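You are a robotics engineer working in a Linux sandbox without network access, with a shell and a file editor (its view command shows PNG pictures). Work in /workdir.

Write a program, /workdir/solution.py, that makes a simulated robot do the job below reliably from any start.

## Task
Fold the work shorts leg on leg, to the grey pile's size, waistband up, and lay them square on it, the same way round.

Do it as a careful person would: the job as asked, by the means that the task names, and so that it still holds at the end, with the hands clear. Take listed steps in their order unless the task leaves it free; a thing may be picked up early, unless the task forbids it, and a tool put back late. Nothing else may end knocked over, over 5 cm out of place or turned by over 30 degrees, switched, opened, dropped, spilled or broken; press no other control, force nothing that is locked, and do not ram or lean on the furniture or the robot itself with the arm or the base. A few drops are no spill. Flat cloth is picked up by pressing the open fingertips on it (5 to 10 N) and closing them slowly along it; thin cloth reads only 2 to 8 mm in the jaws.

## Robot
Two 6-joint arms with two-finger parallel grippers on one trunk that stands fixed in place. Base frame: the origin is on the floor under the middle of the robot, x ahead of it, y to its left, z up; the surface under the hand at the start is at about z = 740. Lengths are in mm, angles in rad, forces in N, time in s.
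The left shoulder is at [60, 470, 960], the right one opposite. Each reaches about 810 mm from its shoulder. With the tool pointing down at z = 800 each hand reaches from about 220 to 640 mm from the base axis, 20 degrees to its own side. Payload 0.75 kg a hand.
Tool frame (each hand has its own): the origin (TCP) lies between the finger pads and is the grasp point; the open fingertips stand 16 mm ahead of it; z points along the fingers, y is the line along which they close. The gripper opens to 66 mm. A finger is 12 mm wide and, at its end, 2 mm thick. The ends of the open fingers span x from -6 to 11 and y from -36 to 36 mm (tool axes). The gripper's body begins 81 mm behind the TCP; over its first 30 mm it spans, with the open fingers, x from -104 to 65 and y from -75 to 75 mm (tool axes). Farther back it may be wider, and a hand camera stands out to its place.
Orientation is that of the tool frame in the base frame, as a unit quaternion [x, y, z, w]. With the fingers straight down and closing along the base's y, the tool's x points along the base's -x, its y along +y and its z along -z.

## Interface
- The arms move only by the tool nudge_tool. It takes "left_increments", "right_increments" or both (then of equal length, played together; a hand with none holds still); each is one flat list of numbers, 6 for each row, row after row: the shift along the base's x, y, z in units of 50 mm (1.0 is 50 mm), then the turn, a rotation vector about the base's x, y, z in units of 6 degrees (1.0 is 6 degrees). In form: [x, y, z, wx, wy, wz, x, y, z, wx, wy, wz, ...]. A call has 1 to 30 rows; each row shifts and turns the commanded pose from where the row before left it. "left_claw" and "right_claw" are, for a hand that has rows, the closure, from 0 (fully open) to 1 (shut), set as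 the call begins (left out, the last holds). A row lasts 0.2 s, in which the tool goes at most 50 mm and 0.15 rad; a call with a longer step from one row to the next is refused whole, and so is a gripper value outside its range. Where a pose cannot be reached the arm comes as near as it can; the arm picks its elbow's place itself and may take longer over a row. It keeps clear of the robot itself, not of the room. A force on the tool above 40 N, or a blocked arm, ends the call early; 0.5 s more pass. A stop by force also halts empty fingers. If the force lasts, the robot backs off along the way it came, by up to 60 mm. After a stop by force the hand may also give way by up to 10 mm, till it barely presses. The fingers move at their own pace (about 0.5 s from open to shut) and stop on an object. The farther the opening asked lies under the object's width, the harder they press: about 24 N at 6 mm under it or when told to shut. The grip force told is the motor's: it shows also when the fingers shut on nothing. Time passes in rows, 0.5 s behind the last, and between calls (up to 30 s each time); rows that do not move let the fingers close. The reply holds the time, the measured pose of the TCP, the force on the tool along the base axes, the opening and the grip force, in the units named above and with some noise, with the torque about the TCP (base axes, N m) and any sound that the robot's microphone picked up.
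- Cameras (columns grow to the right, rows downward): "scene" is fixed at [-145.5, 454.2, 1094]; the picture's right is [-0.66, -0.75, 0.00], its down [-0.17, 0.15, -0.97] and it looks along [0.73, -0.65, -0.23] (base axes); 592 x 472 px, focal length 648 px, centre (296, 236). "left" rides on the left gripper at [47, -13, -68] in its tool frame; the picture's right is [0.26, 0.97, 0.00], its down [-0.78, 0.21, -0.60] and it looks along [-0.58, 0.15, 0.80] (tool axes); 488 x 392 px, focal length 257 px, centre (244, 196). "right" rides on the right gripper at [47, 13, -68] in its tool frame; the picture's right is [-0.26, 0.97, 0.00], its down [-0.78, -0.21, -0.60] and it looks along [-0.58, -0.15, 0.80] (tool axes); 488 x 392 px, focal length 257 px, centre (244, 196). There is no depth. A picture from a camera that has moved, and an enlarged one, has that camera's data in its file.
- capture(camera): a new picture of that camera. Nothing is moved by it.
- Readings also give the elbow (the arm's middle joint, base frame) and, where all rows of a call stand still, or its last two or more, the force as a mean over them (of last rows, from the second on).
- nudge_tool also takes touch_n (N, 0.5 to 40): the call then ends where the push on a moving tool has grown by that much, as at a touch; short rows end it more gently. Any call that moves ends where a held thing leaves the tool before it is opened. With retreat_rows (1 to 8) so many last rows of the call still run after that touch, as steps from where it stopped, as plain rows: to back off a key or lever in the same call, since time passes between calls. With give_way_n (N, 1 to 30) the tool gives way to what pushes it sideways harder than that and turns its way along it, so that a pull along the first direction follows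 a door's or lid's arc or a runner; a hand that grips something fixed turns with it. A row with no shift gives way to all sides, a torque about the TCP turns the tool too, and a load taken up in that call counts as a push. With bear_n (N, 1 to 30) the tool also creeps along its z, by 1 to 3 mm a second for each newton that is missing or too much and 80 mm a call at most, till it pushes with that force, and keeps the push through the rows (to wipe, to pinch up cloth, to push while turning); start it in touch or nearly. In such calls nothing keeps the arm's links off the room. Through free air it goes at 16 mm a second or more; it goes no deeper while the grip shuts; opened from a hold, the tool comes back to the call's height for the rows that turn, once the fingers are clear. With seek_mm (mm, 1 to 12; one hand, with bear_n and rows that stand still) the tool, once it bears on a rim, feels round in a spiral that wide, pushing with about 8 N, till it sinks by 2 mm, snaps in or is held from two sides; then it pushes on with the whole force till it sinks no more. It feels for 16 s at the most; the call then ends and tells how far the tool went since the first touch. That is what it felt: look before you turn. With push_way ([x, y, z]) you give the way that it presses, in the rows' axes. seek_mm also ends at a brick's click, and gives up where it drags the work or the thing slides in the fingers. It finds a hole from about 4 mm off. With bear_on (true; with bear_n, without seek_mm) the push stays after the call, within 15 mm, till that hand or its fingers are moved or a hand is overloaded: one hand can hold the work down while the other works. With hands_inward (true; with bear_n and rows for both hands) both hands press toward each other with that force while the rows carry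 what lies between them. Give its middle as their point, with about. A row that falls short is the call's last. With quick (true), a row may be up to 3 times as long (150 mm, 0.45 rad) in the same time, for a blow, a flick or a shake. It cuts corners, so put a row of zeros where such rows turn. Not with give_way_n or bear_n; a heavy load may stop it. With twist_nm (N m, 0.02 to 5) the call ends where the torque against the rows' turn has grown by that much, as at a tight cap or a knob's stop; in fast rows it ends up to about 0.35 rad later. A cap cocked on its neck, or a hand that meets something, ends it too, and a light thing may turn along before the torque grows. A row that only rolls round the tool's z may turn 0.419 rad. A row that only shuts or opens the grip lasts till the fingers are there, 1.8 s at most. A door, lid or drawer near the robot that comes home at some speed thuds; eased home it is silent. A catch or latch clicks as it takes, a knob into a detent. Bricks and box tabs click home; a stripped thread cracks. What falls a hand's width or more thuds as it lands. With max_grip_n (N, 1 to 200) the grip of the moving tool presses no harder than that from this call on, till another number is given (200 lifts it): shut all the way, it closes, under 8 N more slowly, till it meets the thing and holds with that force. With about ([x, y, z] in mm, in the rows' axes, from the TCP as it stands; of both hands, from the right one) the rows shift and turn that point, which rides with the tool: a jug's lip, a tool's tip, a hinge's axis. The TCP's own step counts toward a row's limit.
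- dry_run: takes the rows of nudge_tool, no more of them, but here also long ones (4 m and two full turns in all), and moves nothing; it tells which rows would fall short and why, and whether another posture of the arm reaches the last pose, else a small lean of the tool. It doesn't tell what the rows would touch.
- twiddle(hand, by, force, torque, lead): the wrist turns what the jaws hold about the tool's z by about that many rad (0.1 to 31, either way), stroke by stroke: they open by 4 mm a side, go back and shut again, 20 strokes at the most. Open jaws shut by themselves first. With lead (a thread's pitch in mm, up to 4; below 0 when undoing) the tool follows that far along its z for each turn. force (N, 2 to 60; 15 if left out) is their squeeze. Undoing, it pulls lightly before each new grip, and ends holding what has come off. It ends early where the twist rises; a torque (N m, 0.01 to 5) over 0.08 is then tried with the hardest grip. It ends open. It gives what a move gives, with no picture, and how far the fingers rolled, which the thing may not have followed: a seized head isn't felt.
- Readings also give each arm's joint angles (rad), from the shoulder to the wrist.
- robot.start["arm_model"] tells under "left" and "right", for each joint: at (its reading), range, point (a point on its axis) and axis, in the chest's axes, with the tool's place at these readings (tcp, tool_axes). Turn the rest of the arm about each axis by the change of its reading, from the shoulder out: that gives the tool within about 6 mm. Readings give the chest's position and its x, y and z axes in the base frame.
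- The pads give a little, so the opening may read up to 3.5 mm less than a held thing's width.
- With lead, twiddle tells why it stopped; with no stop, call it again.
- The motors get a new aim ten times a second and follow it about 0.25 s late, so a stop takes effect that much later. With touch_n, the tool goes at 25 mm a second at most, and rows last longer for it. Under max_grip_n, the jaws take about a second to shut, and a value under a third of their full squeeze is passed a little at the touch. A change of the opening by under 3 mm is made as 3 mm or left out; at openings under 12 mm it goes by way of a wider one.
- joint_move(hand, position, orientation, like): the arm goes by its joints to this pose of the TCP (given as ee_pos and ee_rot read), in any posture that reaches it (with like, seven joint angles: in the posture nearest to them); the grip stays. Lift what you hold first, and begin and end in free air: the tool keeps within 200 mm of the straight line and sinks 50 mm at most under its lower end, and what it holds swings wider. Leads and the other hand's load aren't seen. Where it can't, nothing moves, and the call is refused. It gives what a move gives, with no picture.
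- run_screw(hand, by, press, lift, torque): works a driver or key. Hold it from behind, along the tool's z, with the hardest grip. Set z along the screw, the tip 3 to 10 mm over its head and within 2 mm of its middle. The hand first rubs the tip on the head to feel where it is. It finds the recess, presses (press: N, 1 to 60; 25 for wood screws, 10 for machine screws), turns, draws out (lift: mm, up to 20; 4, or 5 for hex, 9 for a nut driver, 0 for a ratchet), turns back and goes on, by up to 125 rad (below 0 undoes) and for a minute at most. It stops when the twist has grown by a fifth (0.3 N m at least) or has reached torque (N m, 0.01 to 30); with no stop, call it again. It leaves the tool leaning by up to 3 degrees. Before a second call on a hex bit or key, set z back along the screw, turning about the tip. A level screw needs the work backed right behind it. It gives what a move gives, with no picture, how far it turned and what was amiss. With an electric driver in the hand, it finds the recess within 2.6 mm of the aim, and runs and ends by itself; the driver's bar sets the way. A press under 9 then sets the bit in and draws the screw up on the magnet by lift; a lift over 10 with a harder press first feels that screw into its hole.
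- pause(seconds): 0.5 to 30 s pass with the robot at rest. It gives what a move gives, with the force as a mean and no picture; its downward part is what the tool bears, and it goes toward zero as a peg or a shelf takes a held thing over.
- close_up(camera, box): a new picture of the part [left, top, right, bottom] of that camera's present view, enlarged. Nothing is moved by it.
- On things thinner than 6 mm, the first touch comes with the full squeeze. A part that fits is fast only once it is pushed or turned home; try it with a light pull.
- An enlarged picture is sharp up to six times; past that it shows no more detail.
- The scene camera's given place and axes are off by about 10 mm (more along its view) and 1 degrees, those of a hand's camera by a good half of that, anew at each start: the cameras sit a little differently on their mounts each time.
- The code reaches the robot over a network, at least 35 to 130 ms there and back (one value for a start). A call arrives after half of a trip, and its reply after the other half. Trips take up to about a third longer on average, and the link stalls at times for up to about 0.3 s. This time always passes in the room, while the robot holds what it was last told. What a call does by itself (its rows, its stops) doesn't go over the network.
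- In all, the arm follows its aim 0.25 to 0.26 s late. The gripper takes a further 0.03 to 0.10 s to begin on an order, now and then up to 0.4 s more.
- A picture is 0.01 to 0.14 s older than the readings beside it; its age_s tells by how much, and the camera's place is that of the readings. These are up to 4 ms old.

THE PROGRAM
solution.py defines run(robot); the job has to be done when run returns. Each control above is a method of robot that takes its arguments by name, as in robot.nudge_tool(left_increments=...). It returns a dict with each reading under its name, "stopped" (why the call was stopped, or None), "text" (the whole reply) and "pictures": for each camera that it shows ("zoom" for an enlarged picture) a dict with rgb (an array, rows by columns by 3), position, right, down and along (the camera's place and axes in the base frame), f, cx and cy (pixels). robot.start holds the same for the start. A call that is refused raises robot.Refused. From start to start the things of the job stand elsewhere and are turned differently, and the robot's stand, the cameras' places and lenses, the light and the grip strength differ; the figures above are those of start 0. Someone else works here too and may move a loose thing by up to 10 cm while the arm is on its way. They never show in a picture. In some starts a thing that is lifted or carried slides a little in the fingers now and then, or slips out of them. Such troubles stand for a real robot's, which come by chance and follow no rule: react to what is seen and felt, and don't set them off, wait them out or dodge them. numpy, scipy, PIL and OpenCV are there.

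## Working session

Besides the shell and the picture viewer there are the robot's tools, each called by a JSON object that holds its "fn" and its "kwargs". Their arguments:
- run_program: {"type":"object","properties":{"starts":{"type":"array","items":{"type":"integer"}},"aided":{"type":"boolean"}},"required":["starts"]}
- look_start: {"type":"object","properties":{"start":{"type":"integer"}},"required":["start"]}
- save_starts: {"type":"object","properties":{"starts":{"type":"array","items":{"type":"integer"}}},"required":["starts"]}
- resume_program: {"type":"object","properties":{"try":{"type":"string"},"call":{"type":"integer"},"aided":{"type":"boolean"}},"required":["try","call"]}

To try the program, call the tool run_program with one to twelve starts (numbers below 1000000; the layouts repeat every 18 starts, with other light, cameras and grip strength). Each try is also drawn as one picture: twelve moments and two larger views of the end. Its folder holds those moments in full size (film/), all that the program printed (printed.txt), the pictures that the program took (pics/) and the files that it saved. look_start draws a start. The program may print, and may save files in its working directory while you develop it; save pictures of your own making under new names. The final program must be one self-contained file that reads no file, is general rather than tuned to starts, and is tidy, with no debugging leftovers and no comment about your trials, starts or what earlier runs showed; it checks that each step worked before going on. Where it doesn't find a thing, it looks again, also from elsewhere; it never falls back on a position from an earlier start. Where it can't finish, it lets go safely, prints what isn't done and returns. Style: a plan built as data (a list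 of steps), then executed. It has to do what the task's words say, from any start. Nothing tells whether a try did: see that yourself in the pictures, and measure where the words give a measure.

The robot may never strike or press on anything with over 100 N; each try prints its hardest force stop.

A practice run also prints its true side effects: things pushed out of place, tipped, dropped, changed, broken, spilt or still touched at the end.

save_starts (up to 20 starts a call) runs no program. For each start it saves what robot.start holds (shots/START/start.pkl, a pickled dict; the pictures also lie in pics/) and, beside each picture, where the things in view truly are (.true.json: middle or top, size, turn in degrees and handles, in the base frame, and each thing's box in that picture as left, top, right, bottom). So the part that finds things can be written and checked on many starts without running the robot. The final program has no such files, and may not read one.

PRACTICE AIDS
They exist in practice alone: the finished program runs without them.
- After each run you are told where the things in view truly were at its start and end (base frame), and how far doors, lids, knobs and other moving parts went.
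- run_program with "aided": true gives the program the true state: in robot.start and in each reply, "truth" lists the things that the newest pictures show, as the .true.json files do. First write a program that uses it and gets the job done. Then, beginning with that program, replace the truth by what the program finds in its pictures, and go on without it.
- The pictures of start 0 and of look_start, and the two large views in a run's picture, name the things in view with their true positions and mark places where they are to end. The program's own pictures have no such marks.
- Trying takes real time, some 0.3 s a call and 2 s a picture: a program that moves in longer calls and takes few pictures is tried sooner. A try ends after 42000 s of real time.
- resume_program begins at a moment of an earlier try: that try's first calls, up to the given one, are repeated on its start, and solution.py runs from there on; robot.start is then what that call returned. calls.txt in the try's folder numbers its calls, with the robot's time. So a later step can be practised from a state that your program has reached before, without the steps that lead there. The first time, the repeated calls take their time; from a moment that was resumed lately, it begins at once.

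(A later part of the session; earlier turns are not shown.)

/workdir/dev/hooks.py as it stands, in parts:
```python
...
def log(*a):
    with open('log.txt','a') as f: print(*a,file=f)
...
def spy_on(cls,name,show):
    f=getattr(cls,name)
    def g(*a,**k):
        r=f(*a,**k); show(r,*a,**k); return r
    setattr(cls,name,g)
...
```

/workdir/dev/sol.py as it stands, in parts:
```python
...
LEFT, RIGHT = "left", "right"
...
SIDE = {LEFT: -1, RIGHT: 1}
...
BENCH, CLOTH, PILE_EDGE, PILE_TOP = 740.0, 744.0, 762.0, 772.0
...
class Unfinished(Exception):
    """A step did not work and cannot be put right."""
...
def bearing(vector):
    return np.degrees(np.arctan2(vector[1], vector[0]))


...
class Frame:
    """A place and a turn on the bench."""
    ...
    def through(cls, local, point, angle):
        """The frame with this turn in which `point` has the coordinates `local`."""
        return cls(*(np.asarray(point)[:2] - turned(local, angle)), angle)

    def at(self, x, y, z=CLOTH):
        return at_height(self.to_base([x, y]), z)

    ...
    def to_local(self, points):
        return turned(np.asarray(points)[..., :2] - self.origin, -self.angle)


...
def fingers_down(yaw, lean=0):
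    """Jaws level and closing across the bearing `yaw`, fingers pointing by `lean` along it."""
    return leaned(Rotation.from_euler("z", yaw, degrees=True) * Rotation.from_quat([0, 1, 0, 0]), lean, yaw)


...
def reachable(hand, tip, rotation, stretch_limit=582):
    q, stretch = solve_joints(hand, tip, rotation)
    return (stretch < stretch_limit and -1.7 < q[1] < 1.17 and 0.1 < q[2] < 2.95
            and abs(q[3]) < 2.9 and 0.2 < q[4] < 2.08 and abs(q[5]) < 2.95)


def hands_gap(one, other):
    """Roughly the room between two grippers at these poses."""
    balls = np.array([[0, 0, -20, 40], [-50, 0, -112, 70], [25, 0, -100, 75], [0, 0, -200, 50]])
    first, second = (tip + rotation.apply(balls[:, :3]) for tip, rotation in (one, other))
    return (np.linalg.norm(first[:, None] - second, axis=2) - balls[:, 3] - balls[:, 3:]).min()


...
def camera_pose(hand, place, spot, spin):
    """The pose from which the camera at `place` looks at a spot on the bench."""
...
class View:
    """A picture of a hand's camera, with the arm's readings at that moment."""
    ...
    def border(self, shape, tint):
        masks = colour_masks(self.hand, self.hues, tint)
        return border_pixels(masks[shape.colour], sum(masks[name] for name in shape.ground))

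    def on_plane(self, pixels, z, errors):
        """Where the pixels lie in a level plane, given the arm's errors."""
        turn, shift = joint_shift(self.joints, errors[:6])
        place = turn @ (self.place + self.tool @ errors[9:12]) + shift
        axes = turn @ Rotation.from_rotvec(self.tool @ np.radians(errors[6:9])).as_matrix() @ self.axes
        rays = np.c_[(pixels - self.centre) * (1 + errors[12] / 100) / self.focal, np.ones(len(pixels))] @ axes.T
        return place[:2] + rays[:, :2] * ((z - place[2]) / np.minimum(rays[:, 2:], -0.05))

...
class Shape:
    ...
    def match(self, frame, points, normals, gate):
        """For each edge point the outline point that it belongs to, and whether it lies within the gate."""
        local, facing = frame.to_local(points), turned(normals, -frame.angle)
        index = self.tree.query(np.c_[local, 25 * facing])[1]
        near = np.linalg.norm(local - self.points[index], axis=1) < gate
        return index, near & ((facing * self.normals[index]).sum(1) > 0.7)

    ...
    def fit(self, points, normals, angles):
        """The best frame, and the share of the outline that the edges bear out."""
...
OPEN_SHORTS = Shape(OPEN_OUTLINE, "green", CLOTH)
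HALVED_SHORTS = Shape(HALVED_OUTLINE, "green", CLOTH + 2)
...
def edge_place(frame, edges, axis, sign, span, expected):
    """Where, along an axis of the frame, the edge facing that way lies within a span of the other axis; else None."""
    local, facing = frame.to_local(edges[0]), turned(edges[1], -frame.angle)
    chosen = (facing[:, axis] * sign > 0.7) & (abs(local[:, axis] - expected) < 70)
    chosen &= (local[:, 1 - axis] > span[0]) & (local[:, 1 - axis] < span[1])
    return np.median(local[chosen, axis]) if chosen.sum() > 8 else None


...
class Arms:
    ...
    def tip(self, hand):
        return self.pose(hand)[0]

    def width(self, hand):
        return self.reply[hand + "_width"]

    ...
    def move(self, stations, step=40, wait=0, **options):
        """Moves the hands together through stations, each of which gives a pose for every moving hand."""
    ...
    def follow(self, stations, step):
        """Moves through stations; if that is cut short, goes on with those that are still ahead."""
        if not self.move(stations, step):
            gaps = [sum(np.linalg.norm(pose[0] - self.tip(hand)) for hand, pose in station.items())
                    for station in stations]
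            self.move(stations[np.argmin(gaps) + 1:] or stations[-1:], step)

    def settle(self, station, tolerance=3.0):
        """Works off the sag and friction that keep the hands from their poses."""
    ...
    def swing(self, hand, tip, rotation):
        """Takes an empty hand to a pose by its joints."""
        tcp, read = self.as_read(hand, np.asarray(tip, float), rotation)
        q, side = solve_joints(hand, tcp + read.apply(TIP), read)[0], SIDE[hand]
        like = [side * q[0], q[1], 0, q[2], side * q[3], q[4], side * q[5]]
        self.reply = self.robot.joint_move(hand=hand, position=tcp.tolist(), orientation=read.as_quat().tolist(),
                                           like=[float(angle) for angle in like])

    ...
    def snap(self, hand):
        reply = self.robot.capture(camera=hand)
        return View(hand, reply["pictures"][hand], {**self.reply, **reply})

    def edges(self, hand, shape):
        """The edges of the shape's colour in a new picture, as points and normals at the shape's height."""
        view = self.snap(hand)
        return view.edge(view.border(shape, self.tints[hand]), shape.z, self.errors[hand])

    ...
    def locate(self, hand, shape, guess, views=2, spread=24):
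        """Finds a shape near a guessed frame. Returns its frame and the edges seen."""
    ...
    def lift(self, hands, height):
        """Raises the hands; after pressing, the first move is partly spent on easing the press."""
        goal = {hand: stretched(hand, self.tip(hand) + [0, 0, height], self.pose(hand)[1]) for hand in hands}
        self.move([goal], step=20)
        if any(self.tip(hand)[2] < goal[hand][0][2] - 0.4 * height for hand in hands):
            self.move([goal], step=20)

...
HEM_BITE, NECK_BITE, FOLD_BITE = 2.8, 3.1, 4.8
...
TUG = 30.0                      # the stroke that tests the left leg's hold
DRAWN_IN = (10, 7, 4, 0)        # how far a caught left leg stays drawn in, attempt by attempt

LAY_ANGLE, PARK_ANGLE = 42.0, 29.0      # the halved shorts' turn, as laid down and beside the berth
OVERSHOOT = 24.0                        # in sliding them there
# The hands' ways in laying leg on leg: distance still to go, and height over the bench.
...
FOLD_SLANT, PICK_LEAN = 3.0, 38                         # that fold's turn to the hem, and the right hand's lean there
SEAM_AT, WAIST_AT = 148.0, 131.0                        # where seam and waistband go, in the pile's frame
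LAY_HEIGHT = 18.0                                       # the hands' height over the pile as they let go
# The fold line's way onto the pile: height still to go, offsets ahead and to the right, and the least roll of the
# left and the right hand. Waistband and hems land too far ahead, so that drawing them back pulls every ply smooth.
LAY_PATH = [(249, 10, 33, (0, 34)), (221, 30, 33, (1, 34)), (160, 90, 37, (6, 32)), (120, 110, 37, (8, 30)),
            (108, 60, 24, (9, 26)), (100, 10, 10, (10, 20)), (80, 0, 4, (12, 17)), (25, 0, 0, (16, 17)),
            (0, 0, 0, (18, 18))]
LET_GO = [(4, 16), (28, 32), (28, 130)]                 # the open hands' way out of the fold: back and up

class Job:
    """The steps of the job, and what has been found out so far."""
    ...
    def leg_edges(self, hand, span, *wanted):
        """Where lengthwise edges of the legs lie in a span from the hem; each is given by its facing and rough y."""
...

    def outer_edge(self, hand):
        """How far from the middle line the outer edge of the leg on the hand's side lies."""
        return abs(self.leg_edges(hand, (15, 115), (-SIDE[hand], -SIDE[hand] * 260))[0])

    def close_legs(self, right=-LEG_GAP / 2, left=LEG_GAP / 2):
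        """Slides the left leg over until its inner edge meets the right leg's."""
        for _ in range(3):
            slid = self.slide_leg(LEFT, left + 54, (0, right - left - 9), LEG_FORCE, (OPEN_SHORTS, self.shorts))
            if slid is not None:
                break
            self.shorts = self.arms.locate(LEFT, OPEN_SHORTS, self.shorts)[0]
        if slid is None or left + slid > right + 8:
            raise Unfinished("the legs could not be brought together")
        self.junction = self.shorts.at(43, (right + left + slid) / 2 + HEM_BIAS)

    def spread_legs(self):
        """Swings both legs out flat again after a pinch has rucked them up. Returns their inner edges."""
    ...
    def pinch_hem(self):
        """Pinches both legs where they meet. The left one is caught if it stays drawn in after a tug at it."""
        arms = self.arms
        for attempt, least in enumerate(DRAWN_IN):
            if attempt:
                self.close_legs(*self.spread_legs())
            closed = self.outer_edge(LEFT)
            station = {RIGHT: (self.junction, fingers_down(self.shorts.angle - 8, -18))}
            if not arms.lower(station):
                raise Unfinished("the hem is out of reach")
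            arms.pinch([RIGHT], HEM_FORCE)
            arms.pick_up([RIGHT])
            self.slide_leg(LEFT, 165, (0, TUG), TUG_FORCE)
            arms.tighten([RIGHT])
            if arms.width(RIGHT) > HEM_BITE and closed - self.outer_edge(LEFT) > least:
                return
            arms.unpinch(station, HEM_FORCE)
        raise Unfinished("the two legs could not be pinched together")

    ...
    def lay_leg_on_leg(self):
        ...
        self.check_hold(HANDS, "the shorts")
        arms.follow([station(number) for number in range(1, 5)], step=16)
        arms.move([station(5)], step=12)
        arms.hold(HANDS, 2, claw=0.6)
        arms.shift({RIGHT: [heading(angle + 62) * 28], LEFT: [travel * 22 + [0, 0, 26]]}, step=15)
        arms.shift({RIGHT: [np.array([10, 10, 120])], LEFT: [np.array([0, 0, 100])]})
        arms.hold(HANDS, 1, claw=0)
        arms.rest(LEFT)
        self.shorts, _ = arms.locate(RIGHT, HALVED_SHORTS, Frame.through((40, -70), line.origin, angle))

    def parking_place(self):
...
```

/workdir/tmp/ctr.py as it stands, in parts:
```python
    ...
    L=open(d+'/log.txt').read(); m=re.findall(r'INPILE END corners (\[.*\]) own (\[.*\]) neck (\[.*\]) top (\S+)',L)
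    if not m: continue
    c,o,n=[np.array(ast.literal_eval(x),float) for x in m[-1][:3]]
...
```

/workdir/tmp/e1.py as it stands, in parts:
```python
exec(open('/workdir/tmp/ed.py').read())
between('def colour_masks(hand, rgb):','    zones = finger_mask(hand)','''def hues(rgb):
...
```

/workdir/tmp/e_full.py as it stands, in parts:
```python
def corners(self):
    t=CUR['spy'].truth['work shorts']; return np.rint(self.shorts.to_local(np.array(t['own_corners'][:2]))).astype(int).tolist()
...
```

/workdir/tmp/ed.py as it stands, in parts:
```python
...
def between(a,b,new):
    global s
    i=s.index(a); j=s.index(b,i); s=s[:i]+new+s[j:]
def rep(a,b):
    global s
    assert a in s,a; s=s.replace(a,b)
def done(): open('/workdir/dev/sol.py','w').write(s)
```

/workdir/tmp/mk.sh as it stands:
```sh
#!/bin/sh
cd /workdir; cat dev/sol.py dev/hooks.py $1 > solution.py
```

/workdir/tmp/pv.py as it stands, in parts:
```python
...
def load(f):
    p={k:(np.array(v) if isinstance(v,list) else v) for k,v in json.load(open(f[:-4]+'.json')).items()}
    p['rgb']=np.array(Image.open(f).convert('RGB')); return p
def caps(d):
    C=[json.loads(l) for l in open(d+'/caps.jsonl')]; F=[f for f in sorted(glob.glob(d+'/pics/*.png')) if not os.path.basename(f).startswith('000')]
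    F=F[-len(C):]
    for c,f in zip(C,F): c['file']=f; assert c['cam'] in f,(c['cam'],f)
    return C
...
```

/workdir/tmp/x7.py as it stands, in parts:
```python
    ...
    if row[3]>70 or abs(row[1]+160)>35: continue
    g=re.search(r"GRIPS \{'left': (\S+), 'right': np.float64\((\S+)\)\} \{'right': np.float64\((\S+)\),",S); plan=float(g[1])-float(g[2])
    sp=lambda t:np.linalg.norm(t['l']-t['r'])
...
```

```bash
cd /workdir && sed -i "s/if not m: continue/if not m or 'FAIL' in L: continue/" tmp/ctr.py && python3 tmp/ctr.py 082 | tail -16 | sed 's/np.float64//g'; grep -n "CYC\|PICKED\|STEP [2-7]\|HALVED\|fit green\|PROBE\|NECK" runs/082_start336/log.txt | cut -c1-200 | head -40; grep -h "fit green" runs/082_start33[0-5]/log.txt | awk '{print $NF}' | tr '\n' ' '
```

```text
    foldR foldL hem0 hem1 neck waist
mu  (-130 -116) (-128  155) (  57 -138) (  82 -115) ( 138  159) ( 140  -30)
sd  (   9   10) (   6    6) (  10   11) (  13   11) (   4   11) (   5   11)
((0.9005), -2, (-4.0), (-1.0))
((0.8986), 0, (-4.0), (-1.0))
((0.89805), -2, (-3.5), (-1.0))
((0.89795), 0, (-4.0), (-1.5))
((0.89585), -2, (-4.0), (-0.5))
((0.89515), -2, (-3.5), (-1.5))
((0.89395), -2, (-4.0), (-1.5))
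((0.8939), -4, (-3.5), (-1.0))
[((0.6108), 0, (0.0), (0.0))]
((0.87835), -2, (-4.0), (0.0)) ((0.7824), -12, (0.0), (0.0))
((0.9005), -2, (-4.0), (-1.0)) ((0.86335), -12, (0.0), (-1.0))
((0.88105), 0, (-4.0), (-2.0)) ((0.8371), -12, (0.0), (-2.0))
((0.81515), 0, (-4.0), (-3.0)) ((0.73465), -12, (0.0), (-3.0))
24:STEP 2 close_legs after call 26
34:   CYC slid left 85 -71 -67
35:STEP 3 pinch_hem after call 33
38:   CYC left edge 241.3 w 66.1 [[2, -317], [-41, 235]]
53:   PICKED [4.5]
63:   CYC slid left 165 30 29
68:   CYC left edge 221.9 w 4.5 [[-14, -286], [-57, 201]]
69:STEP 4 lift_hem after call 58
74:STEP 5 pinch_waistband after call 61
79:   NECK (508,-20,8.5)
96:   PICKED [5.0]
98:STEP 6 lay_leg_on_leg after call 83
107:   PROBE hang     waist [-9, 27, -165] [40, -6, -176] neck [27, 0, 12] hem [92, -35, -304] [-36, -17, -249] span 403 w 4.8 4.5
116:   fit green 672 (204,-33,46.3) 0.58
118:   fit green 1514 (194,-19,45.4) 0.5
121:   HALVED (194,-19,45.4) [[190, -365], [4, -297], [463, -172], [516, -180]] neck [466.   4.] top 781.0
122:STEP 7 make_room after call 102
129:   fit green 505 (183,-10,45.8) 0.38
131:   fit green 1195 (276,-105,60.5) 0.51
0.93 0.88 0.91 0.83 0.72 0.69 0.75 0.91 0.88 0.91 0.74 0.93 0.82 0.75 0.95 0.83 0.89 0.68 1.0 0.72 0.82 0.73 0.96 0.9 0.92 0.78 1.0 0.75 0.83 0.96 0.9 0.89 0.8 0.98 0.75 0.76 0.95 0.91 0.92 0.88 0.87 0.81 
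```

```bash
cd /workdir && cat tmp/res.sh; cat tmp/e_full.py; python3 - <<'E'
exec(open('/workdir/tmp/ed.py').read())
between('# The fold line\'s way onto the pile','LET_GO =','''# The fold line's way onto the pile: height still to go, offsets ahead and to the right, and the least roll of the
# left and the right hand. Waistband and hems land too far ahead, so that drawing them back pulls the plies smooth.
LAY_PATH = [(249, 10, 33, (0, 34)), (221, 22, 33, (1, 34)), (152, 45, 37, (6, 28)), (122, 62, 37, (8, 26)),
            (110, 6, 18, (9, 22)), (80, 0, 6, (12, 17)), (25, 0, 0, (16, 17)), (0, 0, 0, (18, 18))]
''')
rep('''    def outer_edge(self, hand):
        """How far from the middle line the outer edge of the leg on the hand's side lies."""
        return abs(self.leg_edges(hand, (15, 115), (-SIDE[hand], -SIDE[hand] * 260))[0])
''','''    def outer_edge(self, hand):
        """How far from the middle line the outer edge of the leg on the hand's side lies."""
        return abs(self.leg_edges(hand, NEAR_HEM, (-SIDE[hand], -SIDE[hand] * 260))[0])

    def right_leg_stays(self):
        """Lifts the pinched hem a little farther. True if the right leg's outer edge is seen not to follow."""
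        arms = self.arms
        try:
            before, = self.leg_edges(LEFT, NEAR_HEM, (-1, -260))
        except Unfinished:
            return False
        height = arms.tip(RIGHT)[2]
        arms.lift([RIGHT], 50)
        after = edge_place(self.shorts, arms.edges(LEFT, OPEN_SHORTS), 1, -1, NEAR_HEM, before)
        return after is not None and after - before < FOLLOWING * (arms.tip(RIGHT)[2] - height)
''')
rep('''DRAWN_IN = (10, 7, 4, 0)        # how far a caught left leg stays drawn in, attempt by attempt
''','''DRAWN_IN = (10, 7, 4, 0)        # how far a caught left leg stays drawn in, attempt by attempt
FOLLOWING = 0.12                # the least share of a lift by which a caught right leg is drawn in
NEAR_HEM = (15, 115)            # the span in which the legs' outer edges are measured
''')
rep('''            if arms.width(RIGHT) > HEM_BITE and closed - self.outer_edge(LEFT) > least:
''','''            if arms.width(RIGHT) > HEM_BITE and closed - self.outer_edge(LEFT) > least and not self.right_leg_stays():
''')
done()
E
grep -n "LAY_PATH = " -B2 -A3 dev/sol.py; cat tmp/ed.py; sed -n 56,62p runs/082_start336/calls.txt | cut -c1-100
```

```text
#!/bin/sh
# res.sh RUNDIR STEP [extra python]: build a solution that resumes at that step
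cd /workdir; echo "RESUME='$(base64 -w0 runs/$1/state$2.pkl)'" > tmp/var.py; echo "$3" >> tmp/var.py; tmp/mk.sh tmp/var.py; grep "STEP $2 " runs/$1/log.txt
def corners(self):
    t=CUR['spy'].truth['work shorts']; return np.rint(self.shorts.to_local(np.array(t['own_corners'][:2]))).astype(int).tolist()
spy_on(Job,'outer_edge',lambda r,s,h:log('   CYC',h,'edge %.1f'%r,'w',s.arms.width(RIGHT),corners(s)))
spy_on(Job,'slide_leg',lambda r,s,h,y,d,*a,**k:log('   CYC slid',h,85 if d[1]<0 and h==LEFT else round(y),round(d[1]),r and round(r)))
VARIANTS={k:dict(BIAS=HEM_BIAS) for k in range(18)}
786-# The fold line's way onto the pile: height still to go, offsets ahead and to the right, and the least roll of the
787-# left and the right hand. Waistband and hems land too far ahead, so that drawing them back pulls the plies smooth.
788:LAY_PATH = [(249, 10, 33, (0, 34)), (221, 22, 33, (1, 34)), (152, 45, 37, (6, 28)), (122, 62, 37, (8, 26)),
789-            (110, 6, 18, (9, 22)), (80, 0, 6, (12, 17)), (25, 0, 0, (16, 17)), (0, 0, 0, (18, 18))]
790-LET_GO = [(4, 16), (28, 32), (28, 130)]                 # the open hands' way out of the fold: back and up
791-
s=open('/workdir/dev/sol.py').read()
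def between(a,b,new):
    global s
    i=s.index(a); j=s.index(b,i); s=s[:i]+new+s[j:]
def rep(a,b):
    global s
    assert a in s,a; s=s.replace(a,b)
def done(): open('/workdir/dev/sol.py','w').write(s)
56 84.2 s nudge_tool
57 87.1 s joint_move
58 87.2 s capture
59 89.4 s joint_move
60 92.2 s nudge_tool
61 92.3 s capture
62 94.4 s joint_move
```

```bash
cd /workdir && cat >> tmp/e_full.py <<'E'
spy_on(Job,'right_leg_stays',lambda r,s:log('   CYC rightstays',r,round(s.arms.tip(RIGHT)[2]),corners(s)))
E
tmp/res.sh 082_start336 4 "$(cat tmp/e_full.py)
_lh=Job.lift_hem
def lift_hem(s):
    if s.right_leg_stays():
        s.arms.unpinch({RIGHT:(s.junction,fingers_down(s.shorts.angle-8,-18))},HEM_FORCE)
        s.close_legs(*s.spread_legs()); globals()['DRAWN_IN']=(7,4,0); s.pinch_hem()
    _lh(s)
Job.lift_hem=lift_hem
STOP='lay_leg_on_leg'"
```

```text
STEP 4 lift_hem after call 58
```

{"fn": "resume_program", "kwargs": {"try": "082_start336", "call": 58, "aided": true}}

```text
start 336: the program ran to its end; ended at 95 s after 6 calls; force stops 0; side effects: none; picture: runs/088_start336/film.png
truly, at the start (base frame, mm): work shorts middle [423.0, -50.0, 743.0], its own corners (two of the hem, then the upper outer ends) [[185.0, -367.0, 746.0], [185.0, 267.0, 746.0], [665.0, 148.0, 747.0], [664.0, -245.0, 750.0]], the middle of its top edge [665.0, -50.0, 743.0], 100% lying open; scrap tray middle [280.0, -470.0, 756.0], turned -90.0 degrees; folded shorts middle [374.0, 437.0, 764.0], turned -93.0 degrees; folded shorts middle [368.0, 443.0, 748.0], turned -96.0 degrees
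truly, at the end (base frame, mm): work shorts middle [407.0, -69.0, 743.0], its own corners (two of the hem, then the upper outer ends) [[170.0, -336.0, 743.0], [131.0, 151.0, 745.0], [620.0, 148.0, 746.0], [656.0, -245.0, 749.0]], the middle of its top edge [656.0, -49.0, 743.0], 92% lying open; folded shorts middle [374.0, 437.0, 764.0], turned -93.0 degrees; folded shorts middle [368.0, 443.0, 748.0], turned -96.0 degrees; scrap tray middle [280.0, -470.0, 756.0], turned -90.0 degrees; worn gear middle [305.0, -610.0, 782.0], turned -90.0 degrees; ratchet cover middle [305.0, -623.0, 780.0], turned -90.0 degrees; worn pawl middle [305.0, -642.0, 778.0], turned -90.0 degrees; new pawl middle [469.0, -669.0, 761.0], turned -55.0 degrees
CRASH lift the hem
```

```bash
cd /workdir && cp dev/sol_073.py solution.py; d=$(ls -d runs/* | tail -1); grep -v "^#\|settled" $d/log.txt | cut -c1-190; head -4 $d/log.txt | cut -c1-200; ls $d/pics/*.png | head -30 | tr '\n' ' '
```

```text
START 7 {'BIAS': 5.0}
STEP 4 lift_hem after call 0
CRASH Traceback (most recent call last):
  File "solution.py", line 1309, in run
    try: getattr(job,step.__name__)()
         ~~~~~~~~~~~~~~~~~~~~~~~~~~^^
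  File "solution.py", line 1328, in lift_hem
    if s.right_leg_stays():
       ~~~~~~~~~~~~~~~~~^^
  File "solution.py", line 1255, in g
    r=f(*a,**k); show(r,*a,**k); return r
                 ~~~~^^^^^^^^^^
  File "solution.py", line 1325, in <lambda>
    spy_on(Job,'right_leg_stays',lambda r,s:log('   CYC rightstays',r,round(s.arms.tip(RIGHT)[2]),corners(s)))
                                                                                                  ~~~~~~~^^^
  File "solution.py", line 1321, in corners
    t=CUR['spy'].truth['work shorts']; return np.rint(self.shorts.to_local(np.array(t['own_corners'][:2]))).astype(int).tolist()
      ~~~~~~~~~~~~~~~~^^^^^^^^^^^^^^^
KeyError: 'work shorts'

   TRUTH END [[170, -336, 743], [131, 151, 745], [620, 148, 746], [656, -245, 749]] neck [656.0, -49.0, 743.0] top 771.0 open 0.92 piles [(374.0, 437.0, -3.0), (368.0, 443.0, -6.0)]
   INPILE END corners [[-163, -783], [317, -666], [261, -276], [-228, -298]] own [[-163, -783], [-228, -298], [261, -276], [317, -666]] neck [307, -471] top 771.0
HOME (379,436,-4.4) (379,436,-4.4)
START 7 {'BIAS': 5.0}
STEP 4 lift_hem after call 0
CRASH Traceback (most recent call last):
  File "solution.py", line 1309, in run
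runs/088_start336/pics/073_left.png runs/088_start336/pics/081_scene.png 
```

```bash
cd /workdir && python3 -c "
import cv2,numpy as np,glob
ims=[cv2.imread(sorted(glob.glob('runs/082_start%d/pics/*_scene.png'%n))[1]) for n in (336,330,333,338,331,346)]
cv2.imwrite('tmp/m1.png',cv2.resize(np.vstack([np.hstack(ims[:3]),np.hstack(ims[3:])]),None,fx=.8,fy=.8))"
cat > tmp/t.py <<'E'
import sys; sys.path.insert(0,'dev')
from sol import *
for hx in (185,235):
  for dy in (-50,0,50):
    S=Frame(hx,dy,0); other=(S.at(43,-26,840),fingers_down(-8,-18))
    for pl in ((290,50,1030),(260,80,1030),(250,60,1080)):
        spot=S.at(65,-260); place=S.at(*pl); b=bearing(place-spot)
        ok=[(sp,round(hands_gap(p,other))) for sp in range(-90,91,15) for p in [camera_pose(LEFT,place,spot,b+sp)] if reachable(LEFT,*p)]
        print(hx,dy,pl,ok)
E
python3 tmp/t.py
```

```text
185 -50 (290, 50, 1030) [(15, 31), (30, 31), (45, 31), (60, 31), (75, 26), (90, 22)]
185 -50 (260, 80, 1030) [(0, 20), (15, 20), (30, 20), (45, 20), (60, 20), (75, 20), (90, 20)]
185 -50 (250, 60, 1080) [(0, 32), (15, 32), (30, 32), (45, 32), (60, 32), (75, 29), (90, 19)]
185 0 (290, 50, 1030) [(15, 31), (30, 31), (45, 31), (60, 31), (75, 26), (90, 22)]
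185 0 (260, 80, 1030) [(-15, 21), (0, 20), (15, 20), (30, 20), (45, 20), (60, 20), (75, 20), (90, 20)]
185 0 (250, 60, 1080) [(-15, 32), (0, 32), (15, 32), (30, 32), (45, 32), (60, 32), (75, 29), (90, 19)]
185 50 (290, 50, 1030) [(0, 32), (15, 31), (30, 31), (45, 31), (60, 31), (75, 26), (90, 22)]
185 50 (260, 80, 1030) [(-15, 21), (0, 20), (15, 20), (30, 20), (45, 20), (60, 20), (75, 20), (90, 20)]
185 50 (250, 60, 1080) [(-15, 32), (0, 32), (15, 32), (30, 32), (45, 32), (60, 32), (75, 29), (90, 19)]
235 -50 (290, 50, 1030) [(30, 31), (45, 31), (60, 31), (75, 26), (90, 22)]
235 -50 (260, 80, 1030) [(15, 20), (30, 20), (45, 20), (60, 20), (75, 20), (90, 20)]
235 -50 (250, 60, 1080) [(15, 32), (30, 32), (45, 32), (60, 32), (75, 29), (90, 19)]
235 0 (290, 50, 1030) [(15, 31), (30, 31), (45, 31), (60, 31), (75, 26), (90, 22)]
235 0 (260, 80, 1030) [(0, 20), (15, 20), (30, 20), (45, 20), (60, 20), (75, 20), (90, 20)]
235 0 (250, 60, 1080) [(0, 32), (15, 32), (30, 32), (45, 32), (60, 32), (75, 29), (90, 19)]
235 50 (290, 50, 1030) [(15, 31), (30, 31), (45, 31), (60, 31), (75, 26), (90, 22)]
235 50 (260, 80, 1030) [(0, 20), (15, 20), (30, 20), (45, 20), (60, 20), (75, 20), (90, 20)]
235 50 (250, 60, 1080) [(0, 32), (15, 32), (30, 32), (45, 32), (60, 32), (75, 29), (90, 19)]
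```

View /workdir/tmp/m1.png

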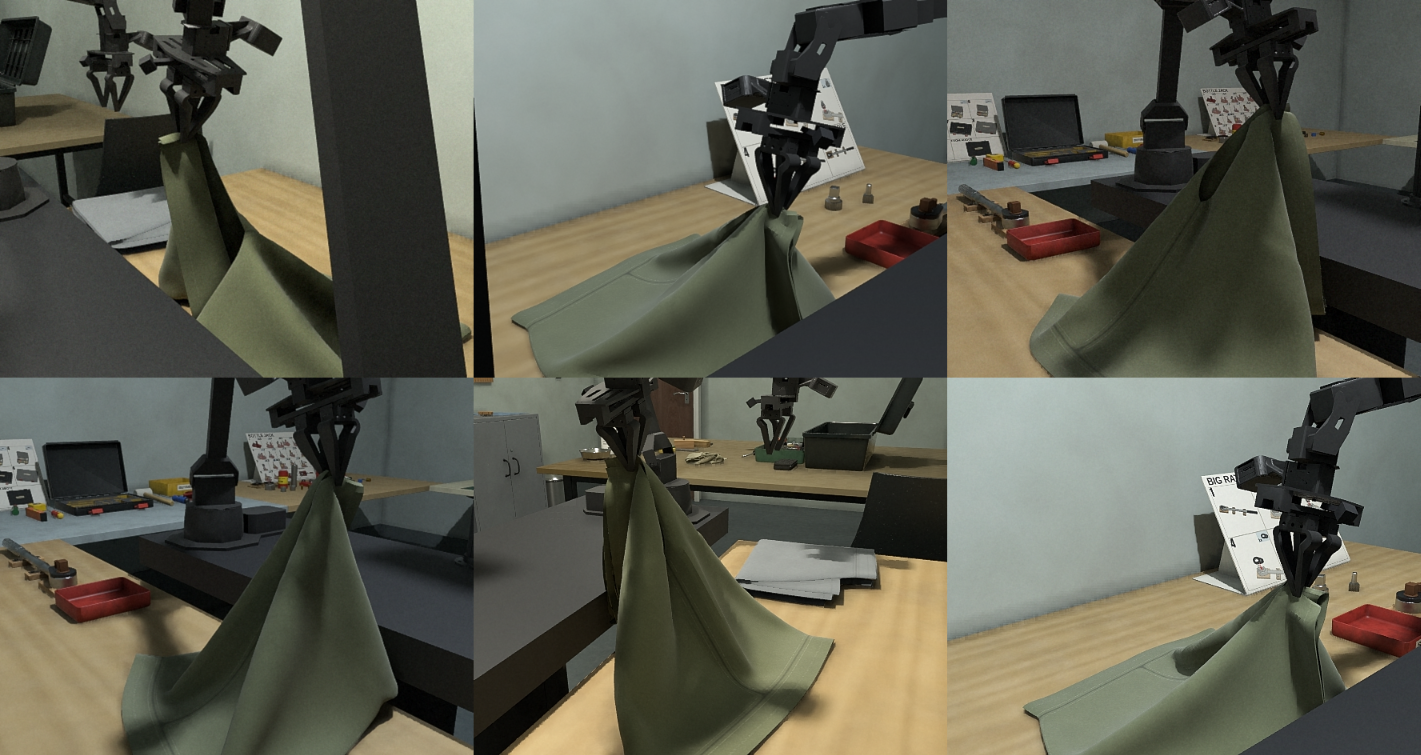

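```bash
cd /workdir && sed -i 's/for pl in .*/for pl in ((310,70,1040),(300,90,1060)):/' tmp/t.py && python3 tmp/t.py | cut -c1-120 && python3 - <<'E'
exec(open('/workdir/tmp/ed.py').read())
between('    def right_leg_stays','    def close_legs','''    def right_leg_stays(self):
        """Lifts the pinched hem a little farther. True if the right leg's outer edge is seen not to follow."""
        arms, shorts = self.arms, self.shorts

        def edge():
            return edge_place(shorts, arms.edges(LEFT, OPEN_SHORTS), 1, -1, NEAR_HEM, -250)

        with suppress(arms.robot.Refused):
            arms.swing(LEFT, *camera_pose(LEFT, shorts.at(305, 85, 1050), shorts.at(65, -260), 95))
        before, height = edge(), arms.tip(RIGHT)[2]
        arms.lift([RIGHT], 50)
        after = edge()
        return None not in (before, after) and after - before < FOLLOWING * (arms.tip(RIGHT)[2] - height)

''')
done()
E
sed -i "s/t=CUR\['spy'\].truth\['work shorts'\]; return /t=CUR['spy'].truth.get('work shorts'); return t and /" tmp/e_full.py
tmp/res.sh 082_start336 4 "$(cat tmp/e_full.py)
_lh=Job.lift_hem
def lift_hem(s):
    if s.right_leg_stays():
        s.arms.unpinch({RIGHT:(s.junction,fingers_down(s.shorts.angle-8,-18))},HEM_FORCE)
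        s.close_legs(*s.spread_legs()); globals()['DRAWN_IN']=(7,4,0); s.pinch_hem()
    _lh(s)
Job.lift_hem=lift_hem
STOP='lay_leg_on_leg'"
```

```text
185 -50 (310, 70, 1040) [(15, 58), (30, 58), (45, 58), (60, 58), (75, 56), (90, 52)]
185 -50 (300, 90, 1060) [(15, 67), (30, 67), (45, 67), (60, 67), (75, 67), (90, 67)]
185 0 (310, 70, 1040) [(15, 58), (30, 58), (45, 58), (60, 58), (75, 56), (90, 52)]
185 0 (300, 90, 1060) [(0, 67), (15, 67), (30, 67), (45, 67), (60, 67), (75, 67), (90, 67)]
185 50 (310, 70, 1040) [(0, 58), (15, 58), (30, 58), (45, 58), (60, 58), (75, 56), (90, 52)]
185 50 (300, 90, 1060) [(0, 67), (15, 67), (30, 67), (45, 67), (60, 67), (75, 67), (90, 67)]
235 -50 (310, 70, 1040) [(30, 58), (45, 58), (60, 58), (75, 56), (90, 52)]
235 -50 (300, 90, 1060) [(30, 67), (45, 67), (60, 67), (75, 67), (90, 67)]
235 0 (310, 70, 1040) [(30, 58), (45, 58), (60, 58), (75, 56), (90, 52)]
235 0 (300, 90, 1060) [(15, 67), (30, 67), (45, 67), (60, 67), (75, 67), (90, 67)]
235 50 (310, 70, 1040) [(15, 58), (30, 58), (45, 58), (60, 58), (75, 56), (90, 52)]
235 50 (300, 90, 1060) [(15, 67), (30, 67), (45, 67), (60, 67), (75, 67), (90, 67)]
STEP 4 lift_hem after call 58
```

{"fn": "resume_program", "kwargs": {"try": "082_start336", "call": 58, "aided": true}}

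```text
start 336: the program ran to its end; ended at 256 s after 105 calls; force stops 0; side effects: none; picture: runs/089_start336/film.png
truly, at the start (base frame, mm): work shorts middle [423.0, -50.0, 743.0], its own corners (two of the hem, then the upper outer ends) [[185.0, -367.0, 746.0], [185.0, 267.0, 746.0], [665.0, 148.0, 747.0], [664.0, -245.0, 750.0]], the middle of its top edge [665.0, -50.0, 743.0], 100% lying open; scrap tray middle [280.0, -470.0, 756.0], turned -90.0 degrees; folded shorts middle [374.0, 437.0, 764.0], turned -93.0 degrees; folded shorts middle [368.0, 443.0, 748.0], turned -96.0 degrees
truly, at the end (base frame, mm): work shorts middle [444.0, 55.0, 746.0], its own corners (two of the hem, then the upper outer ends) [[427.0, -229.0, 756.0], [379.0, -227.0, 746.0], [642.0, 171.0, 741.0], [642.0, 206.0, 759.0]], the middle of its top edge [514.0, 318.0, 745.0], 51% lying open; folded shorts middle [374.0, 437.0, 764.0], turned -93.0 degrees; folded shorts middle [368.0, 443.0, 748.0], turned -96.0 degrees
```

```bash
cd /workdir && cp dev/sol_073.py solution.py; d=$(ls -d runs/* | tail -1); grep -v "^#\|settled" $d/log.txt | cut -c1-190; ls $d/pics/*.png | head -4 | tr '\n' ' '
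```

```text
START 7 {'BIAS': 5.0}
STEP 4 lift_hem after call 0
   EDGE (1, -1, (15, 115), -250) -295.6001830951635
   EDGE (1, -1, (15, 115), -250) -294.93880941587173
   CYC rightstays True 834 [[-14, -286], [-70, 169]]
   UNPINCH
   EDGE (1, -1, (15, 115), -260) -283.62688112583555
   CYC right edge 283.6 w 65.8 [[-14, -286], [-74, 151]]
   lowered True
   CYC slid right -194 -22 -18
   EDGE (1, 1, (15, 115), 260) 192.43299942665223
   CYC left edge 192.4 w 65.8 [[-4, -306], [-74, 152]]
   lowered True
   CYC slid left 102 114 114
   EDGE (1, 1, (25, 65), -35) -33.00688879475953
   EDGE (1, -1, (25, 65), 35) 30.90251433991388
   SIGHT lift_hem True 527 0.59 0.52
   lowered True
   CYC slid left 85 -73 -69
   EDGE (1, 1, (15, 115), 260) 234.69593116564272
   CYC left edge 234.7 w 65.8 [[-4, -306], [-48, 213]]
   lowered True
   PICKED [4.5]
   lowered True
   CYC slid left 165 30 27
   EDGE (1, 1, (15, 115), 260) 210.61530940285172
   CYC left edge 210.6 w 4.5 [[-18, -269], [-69, 179]]
   EDGE (1, -1, (15, 115), -250) -298.34910526785393
   EDGE (1, -1, (15, 115), -250) -283.9715318964838
   CYC rightstays False 833 [[-29, -247], [-78, 145]]
   TRUTH the hem [[209, 3, 763], [194, 29, 781], [484, 148, 746], [398, -206, 749]] neck [511.0, -46.0, 741.0] top 1044.0 open 0.37 piles [(374.0, 437.0, -3.0), (368.0, 443.0, -6.0)]
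STEP 5 pinch_waistband after call 68
   NECK (509,-51,-19.8)
   TRUTH  [[216, -16, 765], [191, 9, 783], [482, 147, 746], [398, -206, 749]] neck [511.0, -45.0, 741.0] top 1045.0 open 0.37 piles [(374.0, 437.0, -3.0), (368.0, 443.0, -6.0)]
   lowered True
   PICKED [5.0]
   TRUTH the hem [[240, 0, 741], [218, 17, 759], [502, 122, 747], [419, -191, 751]] neck [510.0, -52.0, 799.0] top 1021.0 open 0.34 piles [(374.0, 437.0, -3.0), (368.0, 443.0, -6.0)]
STEP 6 lay_leg_on_leg after call 87
   TRUTH the shorts [[571, -286, 796], [476, -283, 818], [691, 124, 808], [754, 110, 847]] neck [721.0, 161.0, 999.0] top 1071.0 open 0.13 piles [(374.0, 437.0, -3.0), (368.0, 443.0, -6.0)]
   PROBE hang     waist [-17, 12, -182] [0, -50, -143] neck [29, 2, 8] hem [-36, -68, -250] [-77, 18, -228] span 403 w 5.0 4.2
   fit green 726 (178,-17,44.0) 0.88
   LOCATED green (178,-17,44.0) guess (172,-12,42.0)
   TRUTH  [[427, -229, 756], [379, -227, 746], [642, 171, 741], [642, 206, 759]] neck [514.0, 318.0, 745.0] top 767.0 open 0.51 piles [(374.0, 437.0, -3.0), (368.0, 443.0, -6.0)]
   HALVED (178,-17,44.0) [[32, -325], [-1, -290], [464, -186], [489, -161]] neck [474.   8.] top 767.0
runs/089_start336/pics/074_left.png runs/089_start336/pics/076_left.png runs/089_start336/pics/078_left.png runs/089_start336/pics/086_right.png 
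```

```bash
cd /workdir && cat tmp/pv.py | cut -c1-260
```

```text
"""pv.py cols rundir:n[:z] ... : calibrated top views in the true pile frame (or BOX=base), with truth overlays"""
import sys,json,glob,os; sys.path.insert(0,'/workdir/dev'); sys.path.insert(0,'/workdir/tmp')
from sol import *
from PIL import Image
def load(f):
    p={k:(np.array(v) if isinstance(v,list) else v) for k,v in json.load(open(f[:-4]+'.json')).items()}
    p['rgb']=np.array(Image.open(f).convert('RGB')); return p
def caps(d):
    C=[json.loads(l) for l in open(d+'/caps.jsonl')]; F=[f for f in sorted(glob.glob(d+'/pics/*.png')) if not os.path.basename(f).startswith('000')]
    F=F[-len(C):]
    for c,f in zip(C,F): c['file']=f; assert c['cam'] in f,(c['cam'],f)
    return C
def T(c,name): return sorted([t for t in c.get('truth') or [] if t['name']==name],key=lambda t:-t['centre'][2])
def pileframe(c):
    P=T(c,'folded shorts'); return Frame(*P[0]['centre'][:2],P[0]['yaw']+90) if P else None
def top(c,F,z,box=(-200,200,-220,220),s=1.0):
    v=View(c['cam'],load(c['file']),c); e=np.array(c['errors'][c['cam']])
    U,V=np.meshgrid(np.arange(0,489,8.),np.arange(0,393,8.)); px=np.c_[U.ravel(),V.ravel()]
    L=F.to_local(v.on_plane(px,z,e)); ok=np.abs(L).max(1)<900
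    to=lambda L:np.c_[(box[3]-np.atleast_2d(L)[:,1])/s,(box[1]-np.atleast_2d(L)[:,0])/s]
    H=cv2.findHomography(px[ok]-.5,to(L[ok]))[0]
    im=cv2.warpPerspective(v.rgb,H,(int((box[3]-box[2])/s),int((box[1]-box[0])/s)),flags=cv2.INTER_CUBIC)
    im=np.clip(im*(150/np.percentile(im,80)),0,255).astype('u1')
    for t,col in zip(T(c,'folded shorts'),((255,255,0),(255,128,0))):
        f=Frame(*t['centre'][:2],t['yaw']+90); cv2.polylines(im,[np.rint(to(F.to_local(f.to_base([(139,158.5),(-139,158.5),(-139,-158.5),(139,-158.5)])))).astype('i4')],True,col,1)
    for t in T(c,'work shorts'):
        for p,col in [(p,(255,0,255)) for p in t['corners']]+[(p,(255,0,0)) for p in t['own_corners']]+[(t['neck'],(0,255,255))]:
            cv2.circle(im,tuple(int(x) for x in to(F.to_local(p))[0]),3,col,-1)
    cv2.putText(im,c['file'][5:].replace('/pics',''),(5,12),0,.4,(255,255,255))
    return im
def save(ims,c):
    while len(ims)%c: ims.append(ims[0]*0)
    Image.fromarray(np.vstack([np.hstack(ims[i:i+c]) for i in range(0,len(ims),c)])).save('/workdir/tmp/m1.png')
if __name__=='__main__':
    ims=[]
    for a in sys.argv[2:]:
        d,n,*z=a.split(':'); c=[c for c in caps('runs/'+d) if c['n']==int(n)][0]
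        ims.append(top(c,pileframe(c),float(z[0]) if z else 785,s=0.85))
    save(ims,int(sys.argv[1]))
```

```bash
cd /workdir && python3 -c "
import cv2,numpy as np,glob
f=sorted(glob.glob('runs/089_start336/pics/*.png'))
print(len(f),[x[-13:-4] for x in f])
L=[x for x in f if 'left' in x]
ims=[cv2.imread(x) for x in (L[1],L[2],[x for x in f if 'right' in x][-1])]
cv2.imwrite('tmp/m1.png',np.hstack(ims))"
```

```text
17 ['/074_left', '/076_left', '/078_left', '086_right', '/098_left', '/110_left', '/113_left', '/121_left', '/148_left', '/150_left', '/153_left', '156_scene', '/158_left', '177_scene', '186_scene', '/187_left', '197_right']
```

View /workdir/tmp/m1.png

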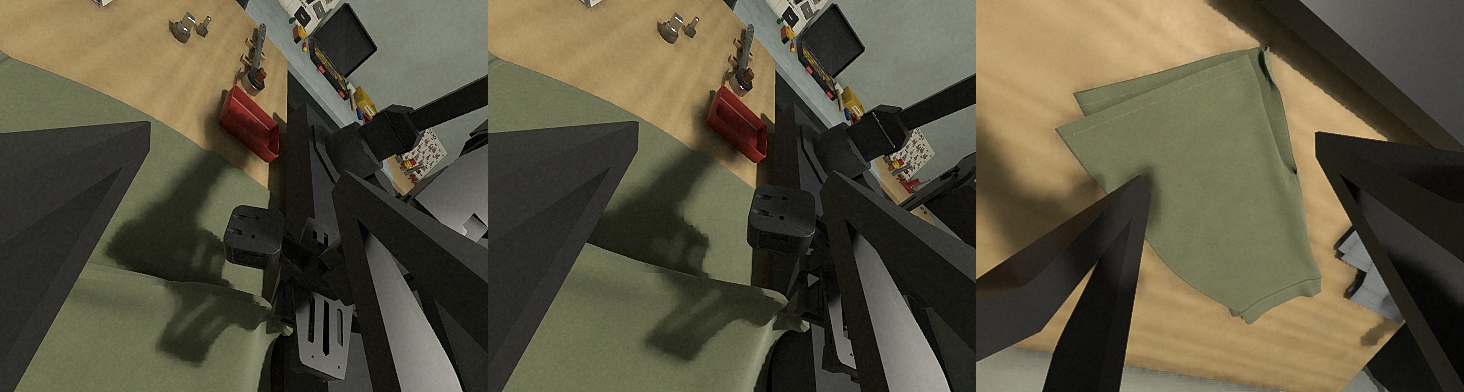

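```bash
cd /workdir && cat > tmp/t.py <<'E'
import sys,pickle; sys.path.insert(0,'tmp')
from pv import *
for d in sorted(glob.glob('runs/082_*'))+['runs/089_start336']:
    tints=pickle.load(open(d+'/state6.pkl','rb'))[3][1]
    C=[c for c in caps(d) if c['step']=='lay_leg_on_leg' and c['cam']=='right']
    E=[]
    for c in C:
        v=View('right',load(c['file']),c); E.append(v.edge(v.border(HALVED_SHORTS,tints['right']),746,np.array(c['errors']['right'])))
    p,n=[np.vstack(x) for x in zip(*E)]
    f,s=HALVED_SHORTS.fit(p,n,42+np.arange(-24,25,3))
    print(d[5:],len(C),round(s,2),[round(HALVED_SHORTS.match(f,p,n,g)[1].mean(),2) for g in (20,30,40)],[round((cKDTree(HALVED_SHORTS.points).query(f.to_local(p))[0]>g).mean(),2) for g in (30,40,50)])
E
python3 tmp/t.py | sed 's/np.float64//g'
```

```text
082_start330 1 0.93 [(0.98), (1.0), (1.0)] [(0.0), (0.0), (0.0)]
082_start331 1 0.91 [(0.97), (0.99), (0.99)] [(0.0), (0.0), (0.0)]
082_start332 1 0.95 [(1.0), (1.0), (1.0)] [(0.0), (0.0), (0.0)]
082_start333 1 0.96 [(1.0), (1.0), (1.0)] [(0.0), (0.0), (0.0)]
082_start334 1 0.96 [(1.0), (1.0), (1.0)] [(0.0), (0.0), (0.0)]
082_start335 1 0.95 [(1.0), (1.0), (1.0)] [(0.0), (0.0), (0.0)]
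082_start336 2 0.5 [(0.62), (0.76), (0.82)] [(0.22), (0.15), (0.11)]
082_start337 1 0.95 [(0.99), (1.0), (1.0)] [(0.0), (0.0), (0.0)]
082_start338 1 0.94 [(0.84), (0.84), (0.85)] [(0.15), (0.13), (0.11)]
082_start339 1 0.94 [(1.0), (1.0), (1.0)] [(0.0), (0.0), (0.0)]
082_start341 1 0.92 [(0.91), (0.91), (0.91)] [(0.09), (0.09), (0.09)]
082_start346 1 0.92 [(0.92), (0.93), (0.93)] [(0.06), (0.06), (0.06)]
089_start336 1 0.88 [(0.91), (0.97), (0.98)] [(0.0), (0.0), (0.0)]
```

```bash
cd /workdir && python3 - <<'E'
exec(open('/workdir/tmp/ed.py').read())
rep('''        self.shorts, _ = arms.locate(RIGHT, HALVED_SHORTS, Frame.through((40, -70), line.origin, angle))
''','''        self.shorts, edges = arms.locate(RIGHT, HALVED_SHORTS, Frame.through((40, -70), line.origin, angle))
        if HALVED_SHORTS.fit(*edges, [self.shorts.angle])[1] < 0.6:
            raise Unfinished("the legs do not lie on each other")
''')
rep('SEAM_AT, WAIST_AT = 148.0, 131.0','SEAM_AT, WAIST_AT = 143.0, 132.0')
rep('''LAY_PATH = [(249, 10, 33, (0, 34)), (221, 22, 33, (1, 34)), (152, 45, 37, (6, 28)), (122, 62, 37, (8, 26)),
            (110, 6, 18, (9, 22)), (80, 0, 6, (12, 17)),''','''LAY_PATH = [(249, 10, 30, (0, 34)), (221, 22, 30, (1, 34)), (152, 45, 34, (6, 28)), (122, 62, 34, (8, 26)),
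            (110, 6, 16, (9, 22)), (80, 0, 5, (12, 17)),''')
done()
E
cat tmp/e_lay.py > tmp/e_pat.py; cat >> tmp/e_pat.py <<'E'
spy_on(Job,'right_leg_stays',lambda r,s:log('   CYC rightstays',r,round(s.arms.tip(RIGHT)[2]),corners(s)))
def topview(job,tag):
    A=job.arms; P=job.pile; A.swing(LEFT,*camera_pose(LEFT,P.at(-40,60,1080),P.at(0,0),P.angle-90)); v=A.snap(LEFT)
    T=CUR['spy'].truth; p=T['folded shorts']; P=Frame(*p['centre'][:2],p['yaw']+90); t=T['work shorts']
    q=P.to_local(np.array(t['corners']+t['own_corners']+[t['neck']])); r=lambda a:np.rint(a).astype(int).tolist(); b=q[:4][np.argsort(q[:4,0])[:2]]
    log('   PAT %-6s'%tag,'fold',r(b[np.argsort(b[:,1])]),'hem',r(q[4:6]),'neck',r(q[8]),'wx',r(q[6:8,0]),'top',t['top_z'])
    U,V=np.meshgrid(np.arange(0,489,8.),np.arange(0,393,8.)); px=np.c_[U.ravel(),V.ravel()]; L=P.to_local(v.on_plane(px,788,A.errors[LEFT])); ok=abs(L).max(1)<900
    H=cv2.findHomography(px[ok]-.5,np.c_[200-L[ok,1],185-L[ok,0]])[0]; im=cv2.warpPerspective(v.rgb,H,(400,370),flags=cv2.INTER_CUBIC)
    im=np.clip(im*(150/np.percentile(im,80)),0,255).astype('u1'); cv2.rectangle(im,(42,46),(358,324),(255,255,0)); cv2.imwrite('top_%s.png'%tag,im[...,::-1])
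_ins=Job.inspect_stack
def inspect_stack(s):
    A=s.arms; P=s.pile; R=fingers_down(P.angle); topview(s,'a')
    A.swing(LEFT,P.at(-85,70,PILE_TOP+110),R)
    for y in (70,-60):
        st={LEFT:(P.at(-85,y,PILE_TOP+65),R)}; A.move([st],step=25); A.settle(st,4)
        A.move([{LEFT:(P.at(-85,y,PILE_TOP+10),R)}],step=12,wait=2); A.move([st],step=20)
    A.lift([LEFT],60); topview(s,'press')
    A.swing(LEFT,P.at(-25,70,PILE_TOP+110),R)
    for y in (70,-60):
        st={LEFT:(P.at(-35,y,PILE_TOP+65),R)}; A.move([st],step=25); A.settle(st,4)
        A.move([{LEFT:(P.at(x,y,PILE_TOP+z),R)} for x,z in ((-35,28),(-70,24),(-105,26),(-115,70))],step=10)
    A.lift([LEFT],60); topview(s,'stroke')
    _ins(s)
Job.inspect_stack=inspect_stack
STOP='inspect_stack'
E
tmp/mk.sh tmp/e_full.py; timeout 500 python3 dev/mock2.py 4 13 2>&1 | tail -5; tmp/mk.sh tmp/e_pat.py; python3 -c "import ast;ast.parse(open('solution.py').read())"; awk 'length>120' dev/sol.py
```

```text
start 13
FAIL take the hem the two legs could not be pinched together
  time 390 calls 239
   BERTH (336,490,2.1) (389,134,8.0)
FAIL the two legs could not be pinched together
```

```bash
cd /workdir && grep -n "outer_edge\|leg_edges\|def \|Job\.\|Arms\." dev/mock2.py | cut -c1-220
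```

```text
7:    def __init__(s,k,m):
11:    def reply(s):
15:    def capture(s,camera):
26:    def nudge_tool(s,**a):
36:    def after(cls,name,f): m.spy_on(cls,name,f)
37:    def pulled(_,j):
41:    def narrow(h,y):
47:    loc=m.Arms.locate
48:    def locate(s,h,shape,guess,**kw):
52:    m.Arms.locate=locate
```

```bash
cd /workdir && sed -i 's/^    m.Arms.locate=locate/    m.Arms.locate=locate; rs=m.Job.right_leg_stays; m.Job.right_leg_stays=lambda j,rs=rs:rs(j) and False/' dev/mock2.py && tmp/mk.sh tmp/e_full.py; timeout 560 python3 dev/mock2.py 4 13 6 2>&1 | tail -12 | cut -c1-200; tmp/mk.sh tmp/e_pat.py
```

```text
  call 144: right table [ 569.  -262.3  756.6] 737.0
  call 145: right table [ 569.  -262.3  756.6] 737.0
  call 146: right table [ 569.  -262.3  756.6] 737.0
  time 318 calls 185
   BERTH (336,490,2.1) (389,134,8.0)
start 6
  call 148: right table [ 568.2 -262.3  756.6] 737.0
  call 149: right table [ 568.2 -262.3  756.6] 737.0
  call 150: right table [ 568.2 -262.3  756.6] 737.0
  call 151: right table [ 568.2 -262.3  756.6] 737.0
  time 340 calls 199
   BERTH (335,609,2.1) (389,134,8.0)
```

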